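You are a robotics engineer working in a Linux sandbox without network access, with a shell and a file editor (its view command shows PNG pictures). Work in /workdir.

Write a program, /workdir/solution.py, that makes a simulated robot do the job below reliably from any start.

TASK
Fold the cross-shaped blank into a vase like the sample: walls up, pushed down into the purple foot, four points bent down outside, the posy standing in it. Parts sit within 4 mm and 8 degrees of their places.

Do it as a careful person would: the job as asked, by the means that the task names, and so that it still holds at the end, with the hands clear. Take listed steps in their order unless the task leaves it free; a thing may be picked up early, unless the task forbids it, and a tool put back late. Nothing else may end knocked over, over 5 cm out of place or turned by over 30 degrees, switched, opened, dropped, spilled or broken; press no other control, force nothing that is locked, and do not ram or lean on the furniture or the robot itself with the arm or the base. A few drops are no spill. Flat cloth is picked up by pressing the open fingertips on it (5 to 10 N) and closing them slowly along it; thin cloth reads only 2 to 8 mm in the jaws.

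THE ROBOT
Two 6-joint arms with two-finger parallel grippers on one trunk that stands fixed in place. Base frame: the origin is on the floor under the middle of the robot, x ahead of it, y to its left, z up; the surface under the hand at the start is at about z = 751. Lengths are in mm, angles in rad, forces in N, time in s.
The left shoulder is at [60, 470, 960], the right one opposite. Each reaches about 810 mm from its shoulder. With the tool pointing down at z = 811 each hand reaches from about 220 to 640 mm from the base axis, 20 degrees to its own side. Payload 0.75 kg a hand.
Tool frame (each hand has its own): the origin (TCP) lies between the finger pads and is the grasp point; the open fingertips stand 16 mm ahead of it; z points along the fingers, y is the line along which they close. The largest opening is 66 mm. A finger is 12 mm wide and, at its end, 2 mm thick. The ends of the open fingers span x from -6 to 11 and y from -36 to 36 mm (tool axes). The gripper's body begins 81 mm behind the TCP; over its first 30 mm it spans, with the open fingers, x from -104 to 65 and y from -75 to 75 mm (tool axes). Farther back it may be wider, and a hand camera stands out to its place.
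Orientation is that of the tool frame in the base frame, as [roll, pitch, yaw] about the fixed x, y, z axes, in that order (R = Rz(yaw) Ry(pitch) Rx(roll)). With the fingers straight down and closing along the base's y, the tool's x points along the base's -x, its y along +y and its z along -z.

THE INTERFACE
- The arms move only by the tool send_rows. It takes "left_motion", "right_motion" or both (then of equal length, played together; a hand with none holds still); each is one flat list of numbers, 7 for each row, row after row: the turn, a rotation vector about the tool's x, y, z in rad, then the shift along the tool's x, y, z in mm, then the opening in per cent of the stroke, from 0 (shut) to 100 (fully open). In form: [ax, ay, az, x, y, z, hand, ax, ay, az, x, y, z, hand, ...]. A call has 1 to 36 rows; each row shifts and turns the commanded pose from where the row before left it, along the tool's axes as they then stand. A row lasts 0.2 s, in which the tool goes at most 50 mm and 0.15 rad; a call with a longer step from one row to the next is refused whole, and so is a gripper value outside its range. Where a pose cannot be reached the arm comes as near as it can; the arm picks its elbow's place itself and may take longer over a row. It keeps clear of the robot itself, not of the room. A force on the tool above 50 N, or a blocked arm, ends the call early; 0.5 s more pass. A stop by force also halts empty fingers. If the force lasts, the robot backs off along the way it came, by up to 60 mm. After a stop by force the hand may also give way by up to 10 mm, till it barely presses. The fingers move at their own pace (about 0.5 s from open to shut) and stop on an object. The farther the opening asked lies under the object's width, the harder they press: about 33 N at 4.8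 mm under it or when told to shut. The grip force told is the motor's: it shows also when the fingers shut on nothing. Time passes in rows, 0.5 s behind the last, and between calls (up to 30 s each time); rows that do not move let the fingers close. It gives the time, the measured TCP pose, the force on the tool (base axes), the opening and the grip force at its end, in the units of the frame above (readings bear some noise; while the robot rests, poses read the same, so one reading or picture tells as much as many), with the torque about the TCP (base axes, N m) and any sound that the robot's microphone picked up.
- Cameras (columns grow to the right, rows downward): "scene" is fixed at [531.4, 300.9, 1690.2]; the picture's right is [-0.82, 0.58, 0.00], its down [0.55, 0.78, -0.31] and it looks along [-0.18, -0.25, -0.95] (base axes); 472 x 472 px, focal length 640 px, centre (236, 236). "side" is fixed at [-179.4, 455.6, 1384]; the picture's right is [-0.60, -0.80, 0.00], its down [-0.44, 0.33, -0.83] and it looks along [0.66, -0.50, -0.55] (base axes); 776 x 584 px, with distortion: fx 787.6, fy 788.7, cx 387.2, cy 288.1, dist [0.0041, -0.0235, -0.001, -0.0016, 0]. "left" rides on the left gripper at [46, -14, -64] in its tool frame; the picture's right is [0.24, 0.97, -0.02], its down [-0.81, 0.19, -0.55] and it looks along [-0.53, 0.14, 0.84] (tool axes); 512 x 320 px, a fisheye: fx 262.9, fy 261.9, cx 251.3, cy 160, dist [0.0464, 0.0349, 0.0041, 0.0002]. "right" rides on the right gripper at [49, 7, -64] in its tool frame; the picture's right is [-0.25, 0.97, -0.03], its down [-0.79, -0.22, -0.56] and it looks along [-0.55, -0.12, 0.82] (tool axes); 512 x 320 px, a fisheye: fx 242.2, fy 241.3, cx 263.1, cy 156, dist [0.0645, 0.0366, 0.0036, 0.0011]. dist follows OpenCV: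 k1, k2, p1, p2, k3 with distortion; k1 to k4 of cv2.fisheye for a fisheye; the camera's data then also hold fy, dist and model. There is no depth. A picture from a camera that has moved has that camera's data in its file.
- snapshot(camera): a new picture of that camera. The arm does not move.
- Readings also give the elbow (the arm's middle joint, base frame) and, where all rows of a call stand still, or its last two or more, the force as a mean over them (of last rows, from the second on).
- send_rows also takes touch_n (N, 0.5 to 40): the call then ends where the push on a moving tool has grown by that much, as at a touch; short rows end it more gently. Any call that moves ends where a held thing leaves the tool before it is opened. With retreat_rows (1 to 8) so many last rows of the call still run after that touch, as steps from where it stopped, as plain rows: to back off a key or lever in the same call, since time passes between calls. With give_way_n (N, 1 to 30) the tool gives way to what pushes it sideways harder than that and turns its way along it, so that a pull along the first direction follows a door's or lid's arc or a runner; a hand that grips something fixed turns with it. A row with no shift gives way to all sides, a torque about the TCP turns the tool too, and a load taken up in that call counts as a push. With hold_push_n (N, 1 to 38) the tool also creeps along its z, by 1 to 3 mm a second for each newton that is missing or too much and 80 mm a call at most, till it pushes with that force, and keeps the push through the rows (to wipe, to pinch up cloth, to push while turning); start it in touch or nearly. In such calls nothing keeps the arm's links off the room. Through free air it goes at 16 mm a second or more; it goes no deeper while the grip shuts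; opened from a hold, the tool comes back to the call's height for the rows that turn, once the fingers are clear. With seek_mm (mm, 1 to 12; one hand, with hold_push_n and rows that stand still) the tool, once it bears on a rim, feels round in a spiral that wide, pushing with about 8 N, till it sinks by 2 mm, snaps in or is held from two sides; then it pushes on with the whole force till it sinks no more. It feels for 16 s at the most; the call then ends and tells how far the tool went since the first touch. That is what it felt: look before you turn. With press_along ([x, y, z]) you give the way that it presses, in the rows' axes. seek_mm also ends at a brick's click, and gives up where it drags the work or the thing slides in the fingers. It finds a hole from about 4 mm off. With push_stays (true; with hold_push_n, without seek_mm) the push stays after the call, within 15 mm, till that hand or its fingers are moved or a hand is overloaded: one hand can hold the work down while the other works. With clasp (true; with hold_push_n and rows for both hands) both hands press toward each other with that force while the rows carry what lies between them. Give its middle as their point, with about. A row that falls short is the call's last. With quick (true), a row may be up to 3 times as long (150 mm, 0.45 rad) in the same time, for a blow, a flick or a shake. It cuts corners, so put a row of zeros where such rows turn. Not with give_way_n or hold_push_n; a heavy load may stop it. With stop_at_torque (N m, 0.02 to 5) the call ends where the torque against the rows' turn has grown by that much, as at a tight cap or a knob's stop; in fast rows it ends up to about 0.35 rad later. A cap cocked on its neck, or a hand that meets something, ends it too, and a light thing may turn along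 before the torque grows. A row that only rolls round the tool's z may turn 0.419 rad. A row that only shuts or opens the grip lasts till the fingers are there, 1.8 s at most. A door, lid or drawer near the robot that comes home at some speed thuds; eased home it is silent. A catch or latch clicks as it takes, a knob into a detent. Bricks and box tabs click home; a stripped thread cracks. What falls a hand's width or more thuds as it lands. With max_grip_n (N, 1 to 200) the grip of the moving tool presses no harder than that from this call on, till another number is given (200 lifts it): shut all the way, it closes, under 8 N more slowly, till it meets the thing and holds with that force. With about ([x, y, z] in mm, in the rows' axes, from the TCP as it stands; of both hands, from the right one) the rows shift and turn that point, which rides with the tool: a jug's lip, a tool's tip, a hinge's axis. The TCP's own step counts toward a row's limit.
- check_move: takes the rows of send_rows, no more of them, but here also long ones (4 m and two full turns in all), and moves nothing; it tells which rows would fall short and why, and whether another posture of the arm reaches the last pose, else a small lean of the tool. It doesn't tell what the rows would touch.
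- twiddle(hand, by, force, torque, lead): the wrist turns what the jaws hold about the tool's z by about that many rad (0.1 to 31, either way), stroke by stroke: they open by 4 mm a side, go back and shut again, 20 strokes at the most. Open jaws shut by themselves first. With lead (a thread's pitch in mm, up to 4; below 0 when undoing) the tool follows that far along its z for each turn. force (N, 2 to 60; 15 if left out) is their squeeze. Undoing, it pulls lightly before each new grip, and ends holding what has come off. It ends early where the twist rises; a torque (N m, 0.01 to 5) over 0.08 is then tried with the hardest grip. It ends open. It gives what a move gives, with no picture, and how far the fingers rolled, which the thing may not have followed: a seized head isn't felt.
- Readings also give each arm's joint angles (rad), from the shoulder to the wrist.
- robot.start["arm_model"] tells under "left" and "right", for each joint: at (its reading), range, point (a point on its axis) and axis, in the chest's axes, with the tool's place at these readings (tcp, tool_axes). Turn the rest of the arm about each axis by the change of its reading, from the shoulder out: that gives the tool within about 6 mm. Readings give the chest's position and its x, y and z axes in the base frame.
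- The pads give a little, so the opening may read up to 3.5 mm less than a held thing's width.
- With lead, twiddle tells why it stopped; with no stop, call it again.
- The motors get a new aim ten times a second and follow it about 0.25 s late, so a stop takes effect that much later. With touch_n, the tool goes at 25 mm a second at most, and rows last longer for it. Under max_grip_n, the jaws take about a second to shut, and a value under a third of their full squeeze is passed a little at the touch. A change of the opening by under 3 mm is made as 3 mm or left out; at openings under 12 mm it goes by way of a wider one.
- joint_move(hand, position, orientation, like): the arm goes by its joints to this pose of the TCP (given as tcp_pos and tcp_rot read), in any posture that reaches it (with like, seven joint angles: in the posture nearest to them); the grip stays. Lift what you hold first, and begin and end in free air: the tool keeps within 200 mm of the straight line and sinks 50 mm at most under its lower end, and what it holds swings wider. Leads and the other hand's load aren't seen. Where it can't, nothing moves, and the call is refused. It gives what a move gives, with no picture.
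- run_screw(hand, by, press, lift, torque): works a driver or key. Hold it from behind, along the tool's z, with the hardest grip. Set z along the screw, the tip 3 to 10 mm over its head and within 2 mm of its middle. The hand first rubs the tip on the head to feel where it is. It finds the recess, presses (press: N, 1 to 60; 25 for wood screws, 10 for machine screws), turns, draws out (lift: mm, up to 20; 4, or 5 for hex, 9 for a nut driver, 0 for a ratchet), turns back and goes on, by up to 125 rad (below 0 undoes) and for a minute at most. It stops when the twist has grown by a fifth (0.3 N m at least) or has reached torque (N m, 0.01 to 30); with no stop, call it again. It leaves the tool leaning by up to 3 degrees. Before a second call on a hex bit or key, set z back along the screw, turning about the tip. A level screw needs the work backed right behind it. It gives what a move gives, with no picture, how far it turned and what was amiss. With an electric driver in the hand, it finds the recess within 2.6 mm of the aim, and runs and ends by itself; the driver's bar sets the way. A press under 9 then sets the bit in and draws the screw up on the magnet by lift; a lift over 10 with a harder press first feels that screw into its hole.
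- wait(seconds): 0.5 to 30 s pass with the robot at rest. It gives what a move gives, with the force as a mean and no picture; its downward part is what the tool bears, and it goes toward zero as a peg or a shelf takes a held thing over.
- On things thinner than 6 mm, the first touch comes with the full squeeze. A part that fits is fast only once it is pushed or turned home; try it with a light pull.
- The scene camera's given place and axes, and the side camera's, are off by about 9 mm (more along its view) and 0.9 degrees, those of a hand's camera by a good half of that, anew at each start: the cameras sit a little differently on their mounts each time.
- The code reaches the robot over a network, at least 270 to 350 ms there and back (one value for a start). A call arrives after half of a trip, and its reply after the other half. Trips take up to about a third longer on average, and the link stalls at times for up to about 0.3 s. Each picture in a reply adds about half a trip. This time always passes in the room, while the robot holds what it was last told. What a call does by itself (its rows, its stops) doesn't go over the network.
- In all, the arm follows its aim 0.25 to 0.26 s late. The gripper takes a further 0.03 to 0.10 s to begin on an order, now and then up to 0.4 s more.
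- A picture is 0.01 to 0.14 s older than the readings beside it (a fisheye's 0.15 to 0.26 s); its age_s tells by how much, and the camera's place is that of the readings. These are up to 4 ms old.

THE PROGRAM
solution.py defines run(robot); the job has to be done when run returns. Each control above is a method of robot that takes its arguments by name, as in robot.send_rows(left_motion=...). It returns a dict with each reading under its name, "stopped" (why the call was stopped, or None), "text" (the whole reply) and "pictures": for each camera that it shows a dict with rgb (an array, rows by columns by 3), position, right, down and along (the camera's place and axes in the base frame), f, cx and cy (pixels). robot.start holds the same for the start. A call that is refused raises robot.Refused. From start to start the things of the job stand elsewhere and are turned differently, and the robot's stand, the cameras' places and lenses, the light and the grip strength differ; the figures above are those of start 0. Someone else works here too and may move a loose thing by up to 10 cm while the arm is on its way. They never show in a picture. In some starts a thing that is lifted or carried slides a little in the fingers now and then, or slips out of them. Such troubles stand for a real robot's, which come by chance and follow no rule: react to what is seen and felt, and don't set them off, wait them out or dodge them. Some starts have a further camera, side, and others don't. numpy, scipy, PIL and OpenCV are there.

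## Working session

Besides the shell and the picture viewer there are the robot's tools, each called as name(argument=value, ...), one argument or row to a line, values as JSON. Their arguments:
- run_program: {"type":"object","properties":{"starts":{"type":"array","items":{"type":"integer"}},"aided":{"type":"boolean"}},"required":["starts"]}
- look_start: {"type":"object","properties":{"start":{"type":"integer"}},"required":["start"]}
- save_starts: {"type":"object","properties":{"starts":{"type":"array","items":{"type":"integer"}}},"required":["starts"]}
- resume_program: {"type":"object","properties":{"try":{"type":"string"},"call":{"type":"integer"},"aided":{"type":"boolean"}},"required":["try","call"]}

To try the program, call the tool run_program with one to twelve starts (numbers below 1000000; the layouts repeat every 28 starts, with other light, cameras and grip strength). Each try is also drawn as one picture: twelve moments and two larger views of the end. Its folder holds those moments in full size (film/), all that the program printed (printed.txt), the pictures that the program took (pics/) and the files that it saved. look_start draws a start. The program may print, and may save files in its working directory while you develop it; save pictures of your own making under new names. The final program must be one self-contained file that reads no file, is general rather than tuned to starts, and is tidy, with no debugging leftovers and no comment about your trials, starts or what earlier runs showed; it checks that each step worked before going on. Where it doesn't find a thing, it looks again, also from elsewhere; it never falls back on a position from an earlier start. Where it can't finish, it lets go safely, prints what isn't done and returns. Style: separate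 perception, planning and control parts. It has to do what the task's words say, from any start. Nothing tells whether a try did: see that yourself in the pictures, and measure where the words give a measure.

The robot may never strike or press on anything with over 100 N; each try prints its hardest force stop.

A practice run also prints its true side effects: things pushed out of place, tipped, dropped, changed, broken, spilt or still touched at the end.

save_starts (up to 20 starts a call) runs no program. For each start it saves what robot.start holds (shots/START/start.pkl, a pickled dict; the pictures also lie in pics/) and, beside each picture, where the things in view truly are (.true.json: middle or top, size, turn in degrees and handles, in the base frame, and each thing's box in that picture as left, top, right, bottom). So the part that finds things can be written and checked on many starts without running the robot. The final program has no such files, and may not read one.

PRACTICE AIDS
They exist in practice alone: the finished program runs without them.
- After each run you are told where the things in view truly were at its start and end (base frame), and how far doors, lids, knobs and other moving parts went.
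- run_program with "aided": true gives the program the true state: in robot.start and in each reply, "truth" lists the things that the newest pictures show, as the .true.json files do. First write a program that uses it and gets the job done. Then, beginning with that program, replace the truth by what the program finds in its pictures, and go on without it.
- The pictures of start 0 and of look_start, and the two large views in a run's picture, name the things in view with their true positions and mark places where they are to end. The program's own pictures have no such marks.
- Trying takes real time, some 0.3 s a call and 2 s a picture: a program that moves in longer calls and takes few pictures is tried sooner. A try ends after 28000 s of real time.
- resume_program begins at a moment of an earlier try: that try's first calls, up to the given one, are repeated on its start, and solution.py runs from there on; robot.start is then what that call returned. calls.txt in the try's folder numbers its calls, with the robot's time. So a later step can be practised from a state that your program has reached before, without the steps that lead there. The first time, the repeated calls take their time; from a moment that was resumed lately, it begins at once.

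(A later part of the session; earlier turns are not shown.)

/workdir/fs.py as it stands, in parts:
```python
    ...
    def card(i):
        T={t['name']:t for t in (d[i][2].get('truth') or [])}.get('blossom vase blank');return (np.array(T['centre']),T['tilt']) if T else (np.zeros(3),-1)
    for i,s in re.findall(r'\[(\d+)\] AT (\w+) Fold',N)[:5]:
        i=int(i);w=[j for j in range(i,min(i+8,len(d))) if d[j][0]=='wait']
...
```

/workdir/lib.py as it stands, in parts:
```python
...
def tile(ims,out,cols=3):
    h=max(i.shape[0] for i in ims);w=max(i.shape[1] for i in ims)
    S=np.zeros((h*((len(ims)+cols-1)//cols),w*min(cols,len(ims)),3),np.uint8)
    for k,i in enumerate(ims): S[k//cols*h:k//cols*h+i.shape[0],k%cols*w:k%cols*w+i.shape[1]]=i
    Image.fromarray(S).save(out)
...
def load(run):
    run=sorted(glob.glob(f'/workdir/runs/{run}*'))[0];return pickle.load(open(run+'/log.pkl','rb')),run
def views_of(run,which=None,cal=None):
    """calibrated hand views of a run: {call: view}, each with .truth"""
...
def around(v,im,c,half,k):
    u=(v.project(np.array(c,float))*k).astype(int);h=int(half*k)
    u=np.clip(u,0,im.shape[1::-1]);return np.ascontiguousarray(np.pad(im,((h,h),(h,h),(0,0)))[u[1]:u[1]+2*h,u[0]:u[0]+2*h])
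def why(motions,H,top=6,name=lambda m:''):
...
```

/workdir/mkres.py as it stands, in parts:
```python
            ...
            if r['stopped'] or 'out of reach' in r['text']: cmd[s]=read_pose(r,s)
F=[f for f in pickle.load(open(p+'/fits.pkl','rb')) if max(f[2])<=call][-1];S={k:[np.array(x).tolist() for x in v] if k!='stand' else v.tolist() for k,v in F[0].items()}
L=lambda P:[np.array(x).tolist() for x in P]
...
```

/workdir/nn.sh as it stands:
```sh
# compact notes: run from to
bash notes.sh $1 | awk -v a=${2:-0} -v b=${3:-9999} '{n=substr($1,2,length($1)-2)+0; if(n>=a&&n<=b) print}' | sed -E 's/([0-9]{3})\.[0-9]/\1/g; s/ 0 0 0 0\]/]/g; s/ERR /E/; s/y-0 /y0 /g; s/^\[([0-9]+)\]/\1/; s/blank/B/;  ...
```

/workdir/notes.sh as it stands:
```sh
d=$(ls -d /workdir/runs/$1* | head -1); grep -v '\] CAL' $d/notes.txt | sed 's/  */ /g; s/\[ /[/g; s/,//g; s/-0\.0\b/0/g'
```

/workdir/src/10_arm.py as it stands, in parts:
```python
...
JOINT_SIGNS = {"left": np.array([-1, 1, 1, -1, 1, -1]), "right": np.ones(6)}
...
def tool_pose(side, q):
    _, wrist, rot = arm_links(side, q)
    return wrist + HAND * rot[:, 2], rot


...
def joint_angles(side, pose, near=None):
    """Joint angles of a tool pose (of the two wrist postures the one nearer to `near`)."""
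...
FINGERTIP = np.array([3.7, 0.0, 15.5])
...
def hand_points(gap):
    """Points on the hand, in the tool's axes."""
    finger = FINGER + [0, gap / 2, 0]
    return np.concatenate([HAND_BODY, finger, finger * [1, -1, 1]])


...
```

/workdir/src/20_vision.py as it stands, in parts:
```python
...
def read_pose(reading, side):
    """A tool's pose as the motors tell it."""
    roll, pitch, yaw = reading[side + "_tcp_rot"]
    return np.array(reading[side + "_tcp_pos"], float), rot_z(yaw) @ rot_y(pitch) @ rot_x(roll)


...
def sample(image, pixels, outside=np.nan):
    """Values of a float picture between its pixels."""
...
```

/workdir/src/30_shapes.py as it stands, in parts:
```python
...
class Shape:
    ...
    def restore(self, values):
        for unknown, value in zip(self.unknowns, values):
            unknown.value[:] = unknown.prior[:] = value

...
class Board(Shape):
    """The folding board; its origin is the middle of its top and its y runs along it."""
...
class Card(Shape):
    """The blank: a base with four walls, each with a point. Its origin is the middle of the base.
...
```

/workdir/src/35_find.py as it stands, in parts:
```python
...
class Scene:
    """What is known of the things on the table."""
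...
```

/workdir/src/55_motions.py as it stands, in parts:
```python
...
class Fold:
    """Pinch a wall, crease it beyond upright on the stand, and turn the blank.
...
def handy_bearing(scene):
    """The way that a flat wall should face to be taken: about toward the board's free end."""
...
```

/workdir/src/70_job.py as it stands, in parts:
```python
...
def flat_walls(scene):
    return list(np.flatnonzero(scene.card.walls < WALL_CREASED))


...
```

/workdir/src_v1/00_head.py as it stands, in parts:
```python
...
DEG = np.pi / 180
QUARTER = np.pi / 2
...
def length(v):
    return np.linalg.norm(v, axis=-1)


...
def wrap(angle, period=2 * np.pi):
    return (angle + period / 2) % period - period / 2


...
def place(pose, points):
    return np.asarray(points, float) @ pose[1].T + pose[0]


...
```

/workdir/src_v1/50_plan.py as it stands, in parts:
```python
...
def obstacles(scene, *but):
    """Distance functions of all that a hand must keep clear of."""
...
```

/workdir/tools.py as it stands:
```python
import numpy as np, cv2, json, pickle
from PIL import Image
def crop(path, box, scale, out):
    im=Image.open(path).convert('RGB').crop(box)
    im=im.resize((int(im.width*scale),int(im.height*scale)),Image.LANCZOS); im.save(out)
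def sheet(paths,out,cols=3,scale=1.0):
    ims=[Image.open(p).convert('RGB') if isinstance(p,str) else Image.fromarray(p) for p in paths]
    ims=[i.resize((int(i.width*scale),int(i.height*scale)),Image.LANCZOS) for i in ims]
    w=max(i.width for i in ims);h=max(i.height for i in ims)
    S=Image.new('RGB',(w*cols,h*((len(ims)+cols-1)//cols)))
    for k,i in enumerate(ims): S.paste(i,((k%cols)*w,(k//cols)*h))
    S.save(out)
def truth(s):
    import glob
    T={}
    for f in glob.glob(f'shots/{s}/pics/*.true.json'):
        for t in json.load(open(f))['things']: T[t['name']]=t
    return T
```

```bash
cd /workdir && cat lib.py sim.py par.sh build.py; bash nn.sh 026_start3 0 120
```

```text
import glob,pickle,sys,time,json
for f in sorted(glob.glob('/workdir/src/*.py')): exec(compile(open(f).read(),f,'exec'))
from PIL import Image
np.set_printoptions(precision=2,suppress=True,linewidth=200)
def draw(view,outlines=(),k=2,pts=None,box=None,gamma=1):
    im=cv2.resize((255*(view.rgb/255)**gamma).astype(np.uint8),None,fx=k,fy=k,interpolation=cv2.INTER_CUBIC)
    cs,_=cv2.findContours(cv2.resize((view.clear<.5).astype(np.uint8),None,fx=k,fy=k),cv2.RETR_LIST,cv2.CHAIN_APPROX_NONE);cv2.drawContours(im,cs,-1,(0,90,200),1)
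    def dot(u,c): cv2.circle(im,(int((u[0]+.5)*k),int((u[1]+.5)*k)),1,c,-1)
    for o in outlines:
        if o.view is not view: continue
        for u in o.shape.pixels(view,o.expected): dot(u,(255,0,0))
        for u,m in zip(o.pixels,o.misfit()): dot(u,(0,255,0) if abs(m)<1.2 else (255,200,0))
    if pts is not None:
        for u in np.clip(view.project(pts),-999,2000): dot(u,(0,255,255))
    if box: im=im[int(box[1]*k):int(box[3]*k),int(box[0]*k):int(box[2]*k)]
    return im
def tile(ims,out,cols=3):
    h=max(i.shape[0] for i in ims);w=max(i.shape[1] for i in ims)
    S=np.zeros((h*((len(ims)+cols-1)//cols),w*min(cols,len(ims)),3),np.uint8)
    for k,i in enumerate(ims): S[k//cols*h:k//cols*h+i.shape[0],k%cols*w:k%cols*w+i.shape[1]]=i
    Image.fromarray(S).save(out)
import re
def load(run):
    run=sorted(glob.glob(f'/workdir/runs/{run}*'))[0];return pickle.load(open(run+'/log.pkl','rb')),run
def views_of(run,which=None,cal=None):
    """calibrated hand views of a run: {call: view}, each with .truth"""
    d,path=load(run);txt=open((load(cal)[1] if cal else path)+'/notes.txt').read();C=eval(re.findall(r'CAL (.*)',txt)[-1])
    cams={};st=(load(cal)[0] if cal else d)[0][2];T={};V={};last=d[0][2]
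    for s in SIDES:
        cams[s]=HandCamera(s,compose(invert(read_pose(st,s)),told_pose(st['pictures'][s])))
        cams[s].joint_error.value[:],cams[s].error.value[:]=C[s]
    for s in ('scene','side'):
        cams[s]=FixedCamera(s)
        if s in C: cams[s].error.value[:]=C[s]
    for i,(n,k,r) in enumerate(d):
        T={**T,**{t['name']:t for t in (r.get('truth') or [])}}
        if 'left_joint angles' in r: last=r
        if n=='snapshot' and (which is None or i in which):
            s=k['camera'];p=r['pictures'][s]
            if s in SIDES:
                v=View(cams[s],p,np.delete(last[s+'_joint angles'],2)*JOINT_SIGNS[s],last[s+'_finger_gap']);FINGERS.mask(v)
            else: v=View(cams[s],p)
            v.truth=T;v.raw=p['rgb'];V[i]=v
    return V
def around(v,im,c,half,k):
    u=(v.project(np.array(c,float))*k).astype(int);h=int(half*k)
    u=np.clip(u,0,im.shape[1::-1]);return np.ascontiguousarray(np.pad(im,((h,h),(h,h),(0,0)))[u[1]:u[1]+2*h,u[0]:u[0]+2*h])
def why(motions,H,top=6,name=lambda m:''):
    import collections;R=[]
    for m in motions:
        for side in SIDES:
            poses,gaps=zip(*in_between(m.steps(),35))
            for first in both_postures(side,poses[0]):
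                path=[first]
                for p in poses: path.append(joint_angles(side,p,path[-1]))
                Q=np.array(path[1:]);room=np.minimum(Q-JOINT_MIN,JOINT_MAX-Q);room[:,4]=np.minimum(room[:,4],Q[:,4]*np.sign(first[4])-.2)
                i,j=np.unravel_index(room.argmin(),room.shape);R.append([room.min(),side,m,Q,gaps,f'j{j+1}={Q[i,j]/DEG:.0f}@{i}/{len(Q)}'])
    R.sort(key=lambda r:-r[0]);print(sum(r[0]>0 for r in R),'reachable')
    for r in R[:top]:
        c=Space(r[1],H).clearances(list(r[3]),r[4]);print(f'{r[0]:.2f}',r[1],r[5],f'obs{c.argmin()}={c.min():.0f}',name(r[2]))
from lib import *
from tools import truth
def true_scene(s):
    T=truth(s);S=Scene.__new__(Scene);b=T['folding board']
    S.board=Board((np.array([*b['centre'][:2],b['foot_top_z'][0]+8]),rot_z(wrap((b['yaw']+90)*DEG,np.pi))))
    S.card,S.foot,S.posy,S.sample=Card(),Foot(),Posy(),Sample()
    z=S.board.position[2]
    t=T['blossom vase blank'];S.card.put((np.array([*t['centre'][:2],z+30.5]),rot_z(t['yaw']*DEG)));S.stand=S.card.position
    t=T['purple vase foot'];S.foot.put((np.array([*t['centre'][:2],z]),rot_z(t['yaw']*DEG)))
    t=T['paper posy'];S.posy.put((place((np.array([*t['centre'][:2],z]),rot_z(t['yaw']*DEG)),[0,4.6,0]),rot_z(t['yaw']*DEG)))
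    S.sample.put((S.board.world([51,-245,0]),S.board.pose()[1]))
    S.loose=(S.foot,S.card,S.posy);S.doubtful={}
    if s==27:
        vs=list(views_of('021_start27').values())[14:];S.posy=Posy();S.locate(S.posy,vs);S.loose=(S.foot,S.card,S.posy)
    return S
if __name__=='__main__':
  for s in map(int,sys.argv[1:]):
    S=true_scene(s);t0=time.time();o=f'{s}: '
    class W:
        scene=S
        def carry(s,P,th,into=None):
            global o
            if not P: o+=f'{th.NAME}!! ';raise Setback()
            g=P.motion.path[-1];o+=f'{th.NAME[0]}{length(g[0]-th.position):.0f}{P.side[0]} ';S.move(th,g)
    try:
        for _ in range(5):
            if has_room(S): break
            make_room(W())
    except Setback: o+='ROOM!! '
    f,p=S.foot.position,S.posy.position
    o+=f'| '
    try:
      for _ in range(8):
        if not flat_walls(S): break
        P=plan_fold(S,flat_walls(S))
        if not P: W().carry(plan_return_to_stand(S,flat_walls(S)),S.card);continue
        m=P.motion;out=wrap(S.card.yaw+m.wall*QUARTER);y=S.card.yaw;S.card.put(m.result);sk=round(wrap(bearing(-m.reach()[-1][0][1][:,2])-out)/DEG)
        o+=f'{P.side[0]}{out/DEG:.0f}{"s"+str(sk) if sk else ""}{"m" if m.yaws[1]!=m.yaws[0] else ""} ';S.card.bend(m.wall,58*DEG)
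      W().carry(plan_setting(S),S.card)
    except Setback: pass
    S.card.put((S.foot.position+4*UP,rot_z(S.foot.yaw)));S.card.bend([0,1,2,3],87*DEG)
    P=plan_press(S);o+=P.side[0]+' ' if P else 'PRESS!!'
    try:
        for _ in range(3):
            if has_room(S): break
            make_room(W())
    except Setback: o+='ROOM!! '
    for w in range(4): P=plan_bend(S,[w]);o+=P.side[0]+'*'*int(P.motion.cost>0) if P else 'BEND!!'
    S.card.bend([4,5,6,7],108*DEG)
    P=plan_posy_move(S,S.card.position);o+=f' p{P.side[0]}{P.motion.grasp.cost/DEG:.0f}' if P else ' POSY!!'
    print(o,f'{time.time()-t0:.0f}s',flush=True)
export OMP_NUM_THREADS=1 OPENBLAS_NUM_THREADS=1; (python $1 0 1 2 3 4 5 6 7 8 9 10 11 12 13 > /tmp/a.txt 2>&1 & python $1 14 15 16 45 18 19 20 21 22 23 24 25 26 27 > /tmp/b.txt 2>&1; wait); cat /tmp/a.txt /tmp/b.txt
import sys,glob
parts=sorted(glob.glob('/workdir/src/*.py'))+(['/workdir/dev/rec.py']+sys.argv[1:] if sys.argv[1:] else [])
open('/workdir/solution.py','w').write(''.join(open(f).read() for f in parts).rstrip()+'\n')
compile(open('/workdir/solution.py').read(),'solution.py','exec')
20 #0 0.92 sample [394 -305 747] y-183 t1.4 E[-0.1 -4.1 -0.9] y0 T0
20 #1 1.00 foot [434 -61.5 748] y-164 t0.4 E[2.2 -5.3 -0.4] y-1 T0
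20 #2 0.88 posy [322 -124 749] y-177 t0.1 E[1.3 -5.2 1.1] y-1 T0
41 cal board [357 -57.2 749] y-4 t0.0 E[1.8 -4.2 1.2] y-1 T0
41 cal B [369 92.4 779] y-12 t0.0 b[0 0 0 0] E[3.9 -4.6 0.9] y-1 T0 B[0 0 0 0]
41 cal foot [434 -62.0 749] y-164 t0.1 E[2.0 -6.0 1.3] y-1 T0
41 cal posy [322 -125 749] y-178 t0.2 E[1.4 -5.5 1.8] y-2 T0
47 AT right Carry [53 16 88 0 76 -129]
54 shut 4.2 12.7
58 #3 0.84 posy [287 -178 764] y-178 t0.8 E[1.3 -5.7 1.9] y-1 T1
69 #4 0.84 posy [287 -179 749] y-178 t0.2 E[0.9 -5.3 1.4] y-1 T0
73 AT right Carry [47 49 57 4 80 120]
80 shut 7.0 27.0
84 #5 0.99 foot [420 -85.5 760] y-178 t0.9 E[2.1 -5.3 1.3] y-1 T0
100 #6 0.99 foot [420 -83.2 749] y-178 t0.3 E[1.9 -6.2 1.3] y-1 T0
107 AT left Fold [-10 33 112 -70 67 51]
109 shut 0.2 33.3
112 #7 0.96 B [367 69.2 782] y-11 t14.2 b[0 1 -1 0 0 -1 -1 2] E[4.0 -4.8 -0.2] y-1 T15 B[0 0 0 1]
112 refit [69.0 -3.0] 0
112 SETBACK the wall is not well in the fingers
```

```bash
cd /workdir && bash nn.sh 026_start3 112 200 | head -30; python tr.py 026_start3 103:118 cwqF; ls runs/026_start3 runs/026_start3/film
```

```text
112 #7 0.96 B [367 69.2 782] y-11 t14.2 b[0 1 -1 0 0 -1 -1 2] E[4.0 -4.8 -0.2] y-1 T15 B[0 0 0 1]
112 refit [69.0 -3.0] 0
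112 SETBACK the wall is not well in the fingers
124 #8 0.95 B [367 69.9 780] y-11 t13.0 b[0 1 0 -1 1 1 -1 -2] E[4.3 -4.1 1.7] y-1 T14 B[0 0 0 1]
124 SETBACK neither arm has a free way to the B
129 SETBACK neither arm has a free way to the B
131 SETBACK neither arm has a free way to the B
133 SETBACK neither arm has a free way to the B
135 SETBACK neither arm has a free way to the B
137 SETBACK neither arm has a free way to the B
139 SETBACK neither arm has a free way to the B
141 SETBACK neither arm has a free way to the B
143 SETBACK neither arm has a free way to the B
145 SETBACK neither arm has a free way to the B
147 SETBACK neither arm has a free way to the B
149 SETBACK neither arm has a free way to the B
151 SETBACK neither arm has a free way to the B
153 cpu 32
155 END | B [363 74 779] y-100 t14 | foot [419 -77 767] y-87 t0 | posy [286 -169 834] y-177 t0 | wall -0.2 0.6 -0.1 -0.2 | point 0 0.0 0 0.1
103 sl2 tip[398 219 829] g66 q[-10 33 112 -71 69 52]F[1 0 3] c[366 97 779] y-101 t0 w[0 0 0 0]
104 sl2 tip[396 223 828] g66 q[-9 33 112 -70 69 51]F[8 -1 -5] c[366 97 779] y-101 t0 w[0 0 0 0]
105 left c[366 97 779] y-101 t0 w[0 0 0 0]
106 scene c[366 97 779] y-101 t0 w[0 0 0 0]
107 side c[366 97 779] y-101 t0 w[0 0 0 0]
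108 sl17 tip[388 158 809] g66 q[-16 44 109 -88 77 64]F[-3 0 4] c[364 87 779] y-101 t2 w[0 0 0 0]
109 sl3 tip[387 158 807] g0 q[-15 45 109 -88 77 64]F[-2 1 2] c[363 74 783] y-100 t15 w[1 0 0 0]
110 left c[363 74 783] y-100 t15 w[1 0 0 0]
111 scene c[363 74 783] y-100 t15 w[1 0 0 0]
112 side c[363 74 783] y-100 t15 w[1 0 0 0]
113 sl3 tip[387 158 807] g14 q[-15 45 109 -88 77 64]F[-2 0 1] c[363 74 779] y-100 t14 w[1 0 0 0]
114 sl11 tip[401 233 826] g14 q[-4 42 110 -77 83 62]F[1 -1 -6] c[363 74 779] y-100 t14 w[1 0 0 0]
115 scene c[363 74 779] y-100 t14 w[1 0 0 0]
116 side c[363 74 779] y-100 t14 w[1 0 0 0]
117 sl18 tip[282 473 1051] g14 q[2 -25 113 0 95 1]F[5 -1 1] w[999 999 999 999]
runs/026_start3:
calls.txt
film
film.png
fits.pkl
log.pkl
notes.txt
pics
printed.txt
solution.py

runs/026_start3/film:
00_0s.png
01_20s.png
02_76s.png
03_109s.png
04_148s.png
05_193s.png
06_233s.png
07_281s.png
08_295s.png
09_299s.png
10_306s.png
11_308s.png
```

```bash
cd /workdir && for r in 026_start6 026_start8 026_start11 026_start16 026_start20; do echo $r; bash nn.sh $r | grep -E "Fold|refit|SETB" | head -14; done
```

```text
026_start6
81 AT left Fold [-2 18 143 -86 60 68]
86 refit [45.0 0] 0
105 AT left Fold [-1 26 124 -67 68 59]
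110 refit [50.0 -1.0] 1
129 AT left Fold [-2 27 123 -66 69 57]
134 refit [53.0 -1.0] 1
152 AT left Fold [-2 28 120 -64 70 57]
157 refit [52.0 -1.0] 0
026_start8
110 AT left Fold [4 23 131 -80 62 60]
115 refit [47.0 -3.0] 1
132 AT left Fold [4 32 111 -64 72 52]
137 refit [43.0 -4.0] -1
153 AT left Fold [4 32 113 -65 71 52]
158 refit [51.0 -1.0] 1
174 AT left Fold [4 32 113 -66 71 52]
179 refit [50.0 -2.0] 1
026_start11
52 AT left Fold [-12 42 92 -61 77 43]
57 refit [45.0 1.0] 1
75 AT left Fold [-11 32 113 -74 64 50]
80 refit [46.0 -1.0] -1
99 AT left Fold [-11 32 114 -74 64 51]
104 refit [51.0 -1.0] -1
125 AT left Fold [-11 31 114 -75 63 51]
130 refit [53.0 3.0] 0
026_start16
109 AT left Fold [-24 31 111 -80 59 46]
114 refit [46.0 2.0] 0
026_start20
82 AT left Fold [37 13 152 -67 65 74]
87 refit [46.0 -4.0] 1
107 AT left Fold [32 21 134 -55 73 66]
112 refit [48.0 0] 0
128 AT left Fold [32 21 134 -55 73 66]
133 refit [45.0 0.0] 1
149 AT left Fold [31 21 133 -55 74 66]
154 refit [44.0 -1.0] 1
255 SETBACK the foot was not found
295 SETBACK the B was not found
329 SETBACK the B was not found
362 SETBACK the B was not found
395 SETBACK the B was not found
```

```bash
cd /workdir && python - <<'E'
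from lib import *
V=views_of('026_start3',[105,107,110,112])
ims=[]
for i,v in V.items():
    im=cv2.resize(v.raw,None,fx=2,fy=2)
    ims.append(around(v,im,[370,110,780],130,2) if v.gap is None else cv2.resize(v.raw,None,fx=1.3,fy=1.3))
tile(ims,'v/a.png',2)
E
for r in 026_start6:81 026_start8:110 026_start11:52 026_start16:109 026_start20:82; do python tr.py ${r%:*} ${r#*:}:$((${r#*:}+3)) cwq; done
```

```text
81 side c[331 143 787] y-85 t0 w[0 0 0 0]
82 sl17 tip[328 210 813] g66 q[-11 36 138 -108 74 83] c[331 143 788] y-86 t2 w[0 0 0 0]
83 sl3 tip[328 210 814] g0 q[-11 36 137 -108 74 83] c[331 141 795] y-85 t16 w[0 0 -1 0]
110 side c[408 168 786] y-82 t0 w[0 0 0 0]
111 sl17 tip[401 239 813] g66 q[-6 39 126 -98 70 75] c[408 167 786] y-83 t2 w[0 0 0 0]
112 sl3 tip[402 239 814] g0 q[-6 39 126 -98 71 75] c[409 163 794] y-83 t16 w[0 0 -1 0]
52 side c[373 82 779] y68 t0 w[0 0 0 0]
53 sl17 tip[409 138 807] g66 q[-18 52 91 -75 84 49] c[373 81 780] y67 t2 w[0 0 0 0]
54 sl3 tip[409 137 807] g0 q[-18 52 91 -75 85 49] c[372 79 788] y66 t16 w[-1 0 0 0]
109 side c[348 3 792] y-99 t0 w[0 0 0 0]
110 sl17 tip[368 65 820] g66 q[-29 43 107 -101 70 62] c[348 3 793] y-100 t2 w[0 0 0 0]
111 sl3 tip[367 66 819] g0 q[-29 44 107 -101 71 62] c[348 1 798] y-100 t16 w[0 0 0 0]
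82 side c[341 290 793] y-69 t0 w[0 0 0 0]
83 sl17 tip[315 358 820] g66 q[25 34 150 -90 73 96] c[342 290 794] y-70 t2 w[0 0 0 0]
84 sl3 tip[315 358 820] g0 q[25 34 149 -90 73 97] c[341 287 801] y-70 t16 w[0 0 -1 0]
```

View /workdir/v/a.png

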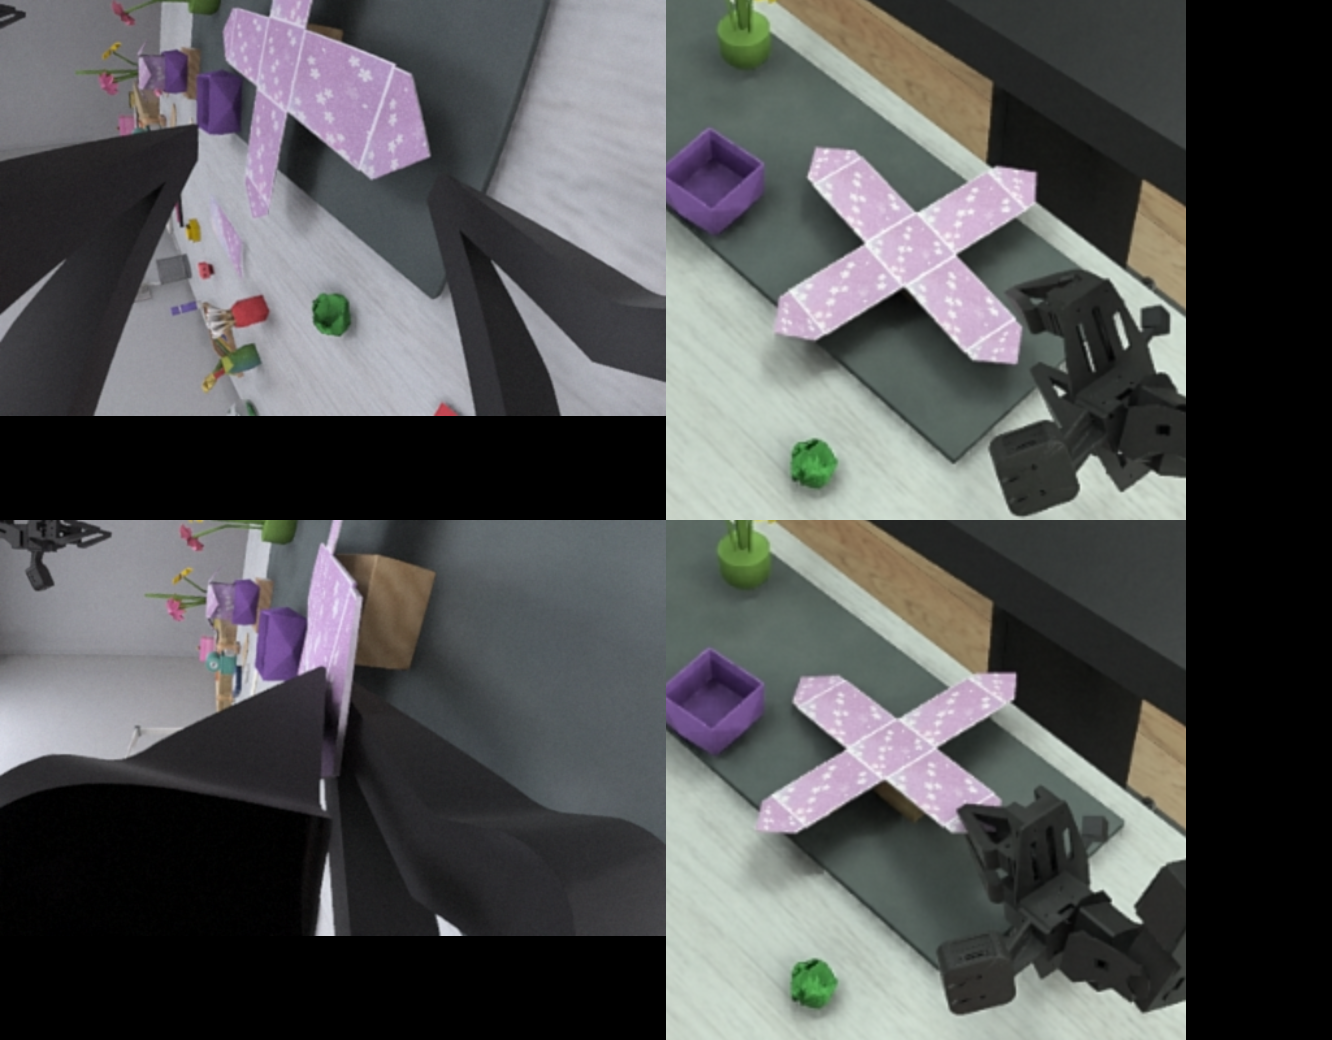

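```bash
cd /workdir && cat > b1.py <<'E'
from lib import *
for run in sorted(glob.glob('runs/'+sys.argv[1]+'*')):
    d,p=load(run[5:]);txt=open(p+'/notes.txt').read();C=eval(re.findall(r'CAL (.*)',txt)[-1]);F=pickle.load(open(p+'/fits.pkl','rb'))
    for c,s in re.findall(r'\[(\d+)\] AT (\w+) Fold',txt):
        c=int(c);T=lambda i,n:next(t for t in d[i][2]['truth'] if t['name']==n)
        f=[f for f in F if max(f[2])>c][0][0];z=f['stand'][2]
        o=f'{run[9:]} {c}'
        for i in (c+1,c+2):
            r=d[i][2];q=joint_angles(s,read_pose(r,s),np.delete(r[s+"_joint angles"],2)*JOINT_SIGNS[s]);P=tool_pose(s,q+C[s][0])
            kn=place(P,hand_points(66))[:,2].min()-f['board'][0][2]
            o+=f" | tip{place(P,FINGERTIP)[2]-z:.1f} p{np.arcsin(-P[1][2,2])/DEG:.1f} kn{kn:.1f} Fz{r[s+'_ft_force'][2]:.0f} card{length(np.subtract(T(i,'blossom vase blank')['centre'],T(i-1,'blossom vase blank')['centre'])[:2]):.1f} t{T(i,'blossom vase blank')['tilt']}"
            try: o+=f" bd{length(np.subtract(T(i,'folding board')['centre'],T(i-1,'folding board')['centre'])):.1f}"
            except StopIteration: pass
        print(o)
E
python b1.py 026
```

```text
start11 52 | tip26.6 p15.3 kn7.5 Fz3 card1.0 t2 | tip26.9 p14.9 kn7.2 Fz1 card2.2 t16 bd0.0
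start11 75 | tip25.1 p15.1 kn5.9 Fz4 card0.0 t1 | tip24.8 p14.8 kn5.1 Fz3 card5.0 t15 bd0.0
start11 99 | tip24.7 p15.0 kn5.3 Fz5 card0.0 t1 | tip24.6 p14.7 kn4.7 Fz4 card7.0 t16 bd0.0
start11 125 | tip24.9 p15.2 kn5.6 Fz5 card0.0 t1 | tip26.1 p14.8 kn6.3 Fz3 card10.0 t15 bd0.0
start16 109 | tip26.7 p15.3 kn7.5 Fz3 card0.0 t2 bd0.0 | tip25.3 p15.0 kn5.5 Fz4 card2.0 t16 bd0.0
start20 82 | tip27.1 p15.0 kn7.4 Fz6 card1.0 t2 bd0.0 | tip27.0 p14.8 kn7.1 Fz3 card3.2 t16 bd0.0
start20 107 | tip26.1 p15.4 kn6.9 Fz4 card0.0 t1 bd0.0 | tip26.2 p15.0 kn6.5 Fz4 card3.2 t13 bd0.0
start20 128 | tip26.9 p15.3 kn7.5 Fz4 card0.0 t2 bd0.0 | tip26.6 p15.0 kn6.8 Fz4 card1.4 t16 bd0.0
start20 149 | tip25.9 p15.3 kn6.7 Fz4 card0.0 t1 bd0.0 | tip26.1 p15.2 kn6.8 Fz1 card2.0 t16 bd0.0
start3 107 | tip28.8 p14.9 kn8.9 Fz4 card10.2 t2 bd0.0 | tip27.3 p14.6 kn7.0 Fz2 card13.0 t15 bd0.0
start6 81 | tip25.9 p15.1 kn6.8 Fz6 card0.0 t2 bd0.0 | tip26.0 p14.9 kn6.8 Fz4 card2.0 t16 bd0.0
start6 105 | tip25.6 p14.7 kn6.0 Fz5 card1.0 t2 bd0.0 | tip25.6 p14.7 kn6.0 Fz2 card7.0 t15 bd0.0
start6 129 | tip26.4 p14.8 kn6.9 Fz5 card2.2 t2 bd0.0 | tip26.3 p14.8 kn6.8 Fz4 card7.1 t15 bd0.0
start6 152 | tip25.6 p15.1 kn6.6 Fz5 card1.0 t1 bd0.0 | tip25.9 p15.0 kn6.8 Fz3 card7.1 t15 bd0.0
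start8 110 | tip26.6 p15.0 kn7.1 Fz5 card1.0 t2 bd0.0 | tip27.2 p14.7 kn7.3 Fz6 card4.1 t16 bd0.0
start8 132 | tip26.4 p14.8 kn6.6 Fz4 card1.0 t1 bd0.0 | tip27.2 p14.5 kn7.0 Fz3 card1.4 t15 bd0.0
start8 153 | tip27.8 p14.4 kn7.6 Fz5 card2.0 t2 bd0.0 | tip26.8 p14.5 kn6.7 Fz2 card3.2 t16 bd0.0
start8 174 | tip27.2 p14.4 kn6.9 Fz5 card2.0 t1 bd0.0 | tip27.0 p14.4 kn6.7 Fz3 card2.2 t15 bd0.0
```

```bash
cd /workdir && bash nn.sh 026_start16 100 150 | head -14; cat >> lib.py <<'E'
def scene_at(run,call):
    d,p=load(run);F=[f for f in pickle.load(open(p+'/fits.pkl','rb')) if max(f[2])>call][0][0]
    S=Scene(Board(),Card());S.stand=F['stand']
    for t in (S.board,S.card,S.foot,S.posy,S.sample): t.restore(F[t.NAME])
    return S
E
python - <<'E'
from lib import *
S=scene_at('026_start16',160)
print(S.stand,S.card.position,S.card.yaw/DEG,S.card.walls/DEG,handy_bearing(S)/DEG,S.board.position,S.board.yaw/DEG,S.foot.position,S.posy.position,S.sample.position)
M=[]
for w in flat_walls(S):
  if abs(wrap(S.card.yaw+w*QUARTER-handy_bearing(S)))<1:
    for roll,skew,mid,tw in itertools.product((1,-1),(0,15,-15,30,-30),(0,40,-40),(-90,-60,60,90)):
        m=Fold(S,w,roll,skew*DEG,108,mid*DEG,tw*DEG);m.n=(w,roll,skew,mid,tw);M.append(m)
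why(M,obstacles(S,S.card),12,lambda m:m.n)
E
```

```text
101 #6 1.00 foot [389 -182 763] y-94 t0.5 E[6.0 -4.6 1.8] y-1 T0
109 AT left Fold [-24 31 111 -80 59 46]
111 shut 0.0 32.8
114 #7 0.95 B [356 -2.0 799] y-10 t14.5 b[0 1 -1 -1 1 0 -3 1] E[8.7 -3.0 1.5] y0 T16 B[0 0 0 0]
114 refit [46.0 2.0] 0
126 #8 0.94 B [360 0.8 793] y5 t1.0 b[0 62 0 -1 -1 3 -3 0] E[8.4 -3.2 1.7] y-1 T0 B[0 60 0 0]
130 AT left Carry [-44 16 103 -29 41 -30]
137 shut 0.0 33.3
141 #9 0.95 B [354 0.1 799] y4 t10.7 b[1 51 -1 -2 2 6 -5 -1] E[8.6 -3.9 0.6] y0 T12 B[0 49 0 0]
[356.6   -0.54 793.42] [354.33  -1.89 807.13] 2.7876470058316123 [ 0.56 50.21 -0.15 -1.12] 3.1332137558652864 [ 329.79 -148.55  762.78] -9.449723005931947 [ 389.82 -182.69  763.3 ] [ 247.39 -261.46  764.19] [ 340.98 -399.06  761.64]
0 reachable
-0.41 right j3=12@0/44 obs6=-1 (np.int64(0), 1, 0, 0, -90)
-0.41 right j3=12@0/36 obs6=-1 (np.int64(0), 1, 0, 0, -60)
-0.41 right j3=12@0/44 obs6=-1 (np.int64(0), 1, 0, 40, -90)
-0.41 right j3=12@0/44 obs6=-1 (np.int64(0), 1, 0, 40, -60)
-0.41 right j3=12@0/36 obs6=-1 (np.int64(0), 1, 0, -40, -90)
-0.41 right j3=12@0/36 obs6=-1 (np.int64(0), 1, 0, -40, -60)
-0.41 right j3=12@0/44 obs6=7 (np.int64(0), 1, -15, 0, -90)
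-0.41 right j3=12@0/36 obs6=7 (np.int64(0), 1, -15, 0, -60)
-0.41 right j3=12@0/44 obs6=7 (np.int64(0), 1, -15, 40, -90)
-0.41 right j3=12@0/44 obs6=7 (np.int64(0), 1, -15, 40, -60)
-0.41 right j3=12@0/36 obs6=7 (np.int64(0), 1, -15, -40, -90)
-0.41 right j3=12@0/36 obs6=7 (np.int64(0), 1, -15, -40, -60)
```

```bash
cd /workdir && bash nn.sh 026_start20 160 256 | cut -c1-150 | head -24; for r in 026_start6 026_start8 026_start11; do bash nn.sh $r | grep -A4 "Press" | grep -v "foot \["; done
```

```text
166 #12 0.92 B [339 300 793] y95 t0.5 b[62 59 61 62 1 2 1 0] E[-5.2 4.1 0.5] y0 T0 B[62 59 61 62]
175 AT left Carry [4 -8 134 146 -58 18]
177 shut 0.2 23.6
181 #13 0.86 B [421 129 806] y96 t7.0 b[62 59 61 62 1 5 1 -3] E[-3.9 3.0 -1.5] y0 T8 B[54 59 61 62]
196 #14 1.00 foot [418 129 764] y-172 t0.9 E[-3.0 6.0 1.8] y2 T0
196 #15 0.87 B [417 129 793] y97 t1.1 b[55 58 61 61 2 3 1 -1] E[-3.2 4.2 -0.3] y1 T1 B[55 59 61 62]
204 AT left Press [-43 29 73 0 78 -141]
222 sunk [-2.0 0.8 0.5]
231 #16 LOST 0.08 foot [418 129 764] y-172 t0.9 E[-54.0 -67.0 -137] y-13 T50
231 #17 0.68 B [616 471 774] y-93 t83.2 b[48 90 64 0 0 0 81 0] E[143 284 -135] y-24 T50 B[88 90 89 87 23 27 6 25]
255 MOVED B [616 471 774] y-93 t83.2 b[48 90 64 0 0 0 81 0] E[324 14.5 -272] y-2 T1 B[92 89 84 88 26 6 21 23]
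255 #18 LOST 0.08 B [616 471 774] y-93 t83.2 b[48 90 64 0 0 0 81 0] E[324 14.5 -272] y-2 T1 B[92 89 84 88 26 6 21 23]
255 #19 LOST 0.00 foot [418 129 764] y-172 t0.9 E[124 -328 -273] y9 T3
255 SETBACK the foot was not found
211 AT right Press [58 33 67 0 79 14]
231 sunk [-0.9 -1.0 0.9]
240 #17 0.88 B [273 -47.7 761] y66 t1.3 b[88 87 88 87 3 17 17 8] E[1.8 1.3 -0.5] y0 T1 B[88 88 89 89 2 21 16 16]
225 AT right Press [59 38 59 0 83 119]
240 sunk [0.2 -0.4 2.8]
250 #19 0.83 B [329 -16.4 760] y-60 t0.7 b[88 87 88 89 4 19 15 15] E[1.5 4.6 0.9] y1 T0 B[89 88 88 90 5 19 16 17]
258 AT right Bend [59 39 62 0 79 28]
179 AT right Press [54 22 88 0 70 -120]
197 sunk [0.5 1.0 24.1]
207 #15 LOST 0.31 B [326 -109 754] y-98 t2.9 b[88 88 88 88 1 2 0 1] E[7.3 -2.3 -24.8] y-1 T0 B[64 63 63 64 1 0 4 0]
223 #16 0.49 B [326 -109 762] y-97 t1.5 b[71 71 70 72 27 36 38 33] E[7.6 -2.0 -16.3] y0 T0 B[64 63 63 64 1 0 4 0]
--
282 AT right Press [54 20 89 0 70 -122]
302 sunk [-1.8 -1.0 1.1]
310 #24 0.73 B [320 -108 753] y-96 t1.1 b[85 88 87 88 11 20 10 0] E[6.5 -2.7 -0.2] y-2 T1 B[87 88 90 89 22 23 25 1]
315 AT right Bend [54 22 92 0 66 -120]
```

```bash
cd /workdir && bash nn.sh 026_start11 150 312 | cut -c1-150 ; python tr.py 026_start11 179:200 cFw; python tr.py 026_start20 204:228 cfFwo
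```

```text
155 shut 0.0 26.9
159 #11 0.93 B [330 -110 834] y-96 t5.8 b[59 54 52 56 2 4 3 4] E[7.0 -5.2 -3.7] y0 T7 B[59 54 52 57]
174 #12 0.99 foot [326 -107 749] y-96 t2.9 E[6.2 -2.1 0.5] y0 T0
174 #13 0.88 B [325 -109 780] y-97 t0.4 b[59 54 51 57 1 2 0 1] E[6.8 -3.0 -0.2] y-1 T0 B[59 54 52 57]
179 AT right Press [54 22 88 0 70 -120]
197 sunk [0.5 1.0 24.1]
207 #14 1.00 foot [326 -109 750] y-97 t0.1 E[7.2 -3.5 1.7] y0 T0
207 #15 LOST 0.31 B [326 -109 754] y-98 t2.9 b[88 88 88 88 1 2 0 1] E[7.3 -2.3 -24.8] y-1 T0 B[64 63 63 64 1 0 4 0]
223 #16 0.49 B [326 -109 762] y-97 t1.5 b[71 71 70 72 27 36 38 33] E[7.6 -2.0 -16.3] y0 T0 B[64 63 63 64 1 0 4 0]
230 AT right Carry [61 49 46 -7 102 -113]
233 shut 0.0 29.2
237 #17 LOST 0.00 foot [321 -164 763] y-86 t0.6 E[3.5 -56.3 15.0] y7 T0
237 MOVED foot [321 -164 763] y-86 t0.6 E[3.5 -56.3 15.0] y7 T0
248 #18 1.00 foot [324 -111 749] y-93 t1.5 E[6.9 -3.7 0.7] y0 T0
248 #19 0.61 B [326 -102 776] y-98 t7.2 b[61 62 63 62 21 22 21 31] E[6.0 -2.7 -7.1] y-1 T8 B[59 57 59 58 1 0 3 0]
253 AT left Carry [-56 39 62 -16 66 -43]
260 shut 0.0 26.1
264 #20 0.76 B [324 -111 794] y-93 t8.5 b[58 59 63 64 7 11 21 27] E[8.5 -5.2 -4.9] y-1 T12 B[59 57 51 58 1 0 3 0]
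276 #21 0.99 foot [324 -110 749] y-94 t0.7 E[6.8 -2.8 1.0] y-1 T0
276 #22 0.82 B [325 -111 781] y-94 t1.3 b[59 57 51 58 3 4 6 2] E[7.0 -3.0 0.4] y-1 T1 B[58 57 51 57 1 0 3 0]
282 AT right Press [54 20 89 0 70 -122]
302 sunk [-1.8 -1.0 1.1]
310 #23 0.97 foot [320 -110 749] y-94 t1.2 E[7.1 -3.0 0.9] y0 T0
310 #24 0.73 B [320 -108 753] y-96 t1.1 b[85 88 87 88 11 20 10 0] E[6.5 -2.7 -0.2] y-2 T1 B[87 88 90 89 22 23 25 1]
179 side c[319 -106 781] y-6 t0 w[54 52 57 59]
180 sr13 tip[327 -108 786] g0 F[2 1 2] c[319 -106 781] y-6 t0 w[54 52 57 59]
181 sr2 tip[326 -108 783] g0 F[7 9 -5] c[319 -106 781] y-6 t0 w[54 52 57 59]
182 sr2 tip[326 -111 785] g0 F[4 6 -4] c[319 -106 781] y-6 t0 w[54 52 57 59]
183 sr2 tip[331 -105 789] g0 F[1 1 -5] c[319 -106 781] y-6 t0 w[54 52 57 59]
184 sr2 tip[325 -109 786] g0 F[6 8 -4] c[319 -106 781] y-6 t0 w[54 52 57 59]
185 sr2 tip[327 -106 789] g0 F[-6 -8 2] c[319 -106 781] y-6 t0 w[54 52 57 59]
186 sr2 tip[327 -108 786] g0 F[1 3 2] c[319 -106 781] y-6 t0 w[54 52 57 59]
187 sr2 tip[327 -107 784] g0 F[-6 -6 2] c[319 -106 781] y-6 t0 w[54 52 57 59]
188 sr2 tip[327 -107 783] g0 F[-6 -8 2] c[319 -106 781] y-6 t0 w[54 52 57 59]
189 sr2 tip[327 -107 782] g0 F[-5 -7 2] c[319 -106 781] y-6 t0 w[56 54 57 59]
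190 sr2 tip[328 -106 781] g0 F[-4 -4 2] c[320 -106 779] y-6 t0 w[62 61 63 64]
191 sr2 tip[327 -106 780] g0 F[-1 0 5] c[319 -106 778] y-6 t0 w[63 63 67 66]
192 sr2 tip[327 -106 779] g0 F[1 4 7] c[319 -107 778] y-6 t0 w[64 64 68 66]
193 sr2 tip[327 -106 779] g0 F[1 2 6] c[319 -107 777] y-6 t0 w[66 66 70 67]
194 sr2 tip[327 -106 779] g0 F[0 -1 9] c[319 -106 777] y-6 t0 w[67 66 70 67]
195 sr2 tip[328 -106 779] g0 F[0 0 12] c[319 -106 777] y-6 t0 w[70 67 71 67]
196 sr2 tip[327 -106 778] g0 F[-4 -4 14] c[319 -106 777] y-7 t0 w[71 68 71 68]
197 sr2 tip[328 -106 778] g0 F[0 1 19] c[319 -107 777] y-7 t0 w[71 68 73 68]
198 sr14 tip[326 -107 898] g0 F[-1 0 -5] c[319 -107 779] y-7 t0 w[63 63 64 64]
199 sl4 tip[288 475 1054] g66 F[-1 2 0] c[319 -107 779] y-7 t0 w[63 63 64 64]
204 side c[421 125 794] y6 t1 f[421 124 781] y-174 t0 w[62 55 59 61] o[0 0 0 0]
205 sl13 tip[418 131 798] g0 F[1 -2 3] c[421 125 794] y6 t1 f[421 124 781] y-174 t0 w[62 55 59 61] o[0 0 0 0]
206 sl2 tip[418 131 800] g0 F[11 -9 -3] c[421 125 794] y6 t1 f[421 124 781] y-174 t0 w[62 55 59 61] o[0 0 0 0]
207 sl2 tip[420 128 802] g0 F[-8 9 0] c[421 125 794] y6 t1 f[421 124 781] y-174 t0 w[62 55 59 61] o[0 0 0 0]
208 sl2 tip[419 130 798] g0 F[3 -1 2] c[421 125 794] y6 t1 f[421 124 781] y-174 t0 w[62 55 59 61] o[0 0 0 0]
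209 sl2 tip[419 130 801] g0 F[1 1 -5] c[421 125 794] y6 t1 f[421 124 781] y-174 t0 w[62 55 59 61] o[0 0 0 0]
210 sl2 tip[418 130 800] g0 F[9 -8 -4] c[421 125 794] y6 t1 f[421 124 781] y-174 t0 w[62 55 59 61] o[0 0 0 0]
211 sl2 tip[418 129 798] g0 F[-6 7 2] c[421 125 794] y6 t1 f[421 124 781] y-174 t0 w[62 55 59 61] o[0 0 0 0]
212 sl2 tip[417 129 795] g0 F[-1 1 3] c[421 125 794] y6 t1 f[421 124 781] y-174 t0 w[62 55 59 61] o[0 0 0 0]
213 sl2 tip[417 129 794] g0 F[1 -2 4] c[421 125 793] y6 t0 f[421 124 781] y-174 t0 w[64 63 60 61] o[0 0 0 0]
214 sl2 tip[417 129 793] g0 F[-9 7 4] c[421 125 792] y6 t0 f[421 125 781] y-174 t0 w[64 67 65 63] o[-2 0 -1 0]
215 sl2 tip[418 128 793] g0 F[-5 3 6] c[422 124 792] y6 t0 f[421 124 781] y-174 t0 w[66 68 65 65] o[-6 0 -2 0]
216 sl2 tip[418 128 792] g0 F[-7 5 8] c[422 124 791] y6 t0 f[422 124 781] y-174 t0 w[66 69 67 66] o[-8 0 -7 0]
217 sl2 tip[418 128 792] g0 F[-1 0 10] c[422 124 791] y6 t0 f[422 124 781] y-174 t0 w[67 72 68 69] o[-12 0 -12 0]
218 sl2 tip[418 128 791] g0 F[0 -1 12] c[422 124 791] y6 t0 f[422 124 781] y-174 t0 w[68 75 69 70] o[-14 0 -13 0]
219 sl2 tip[419 128 791] g0 F[2 -4 18] c[422 124 790] y6 t1 f[422 124 781] y-174 t0 w[68 76 72 71] o[-16 0 -22 0]
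220 sl2 tip[411 136 773] g0 F[3 -2 2] c[416 133 768] y7 t1 f[416 133 781] y-173 t0 w[88 89 89 88] o[-36 -6 -35 -27]
221 sl2 tip[415 132 770] g0 F[-4 4 17] c[420 130 767] y7 t0 f[420 130 781] y-173 t0 w[89 89 90 88] o[-41 -6 -37 -23]
222 sl2 tip[416 131 770] g0 F[-9 7 18] c[420 129 767] y7 t0 f[420 129 781] y-173 t0 w[89 89 90 88] o[-41 -6 -37 -23]
223 sl15 tip[416 130 910] g0 F[-1 -1 -6] c[421 129 906] y7 t1 f[421 128 920] y-173 t1 w[89 89 89 88] o[-40 -6 -36 -23]
224 sl7 tip[385 67 924] g0 F[7 -12 -2] c[390 65 921] y-1 t25 f[384 65 933] y179 t25 w[88 89 89 88] o[-39 -6 -36 -23]
225 sl3 tip[383 68 924] g3 F[3 -4 -3] c[388 66 918] y-1 t25 f[383 66 931] y179 t25 w[88 89 88 88] o[-27 -6 -27 -23]
226 left c[389 65 918] y-1 t25 f[383 65 931] y179 t25 w[88 89 88 88] o[-27 -6 -27 -23]
227 sl16 tip[469 195 919] g3 F[-3 0 1] c[472 186 913] y21 t50 f[472 197 922] y-159 t50 w[88 89 88 88] o[-26 -6 -26 -23]
```

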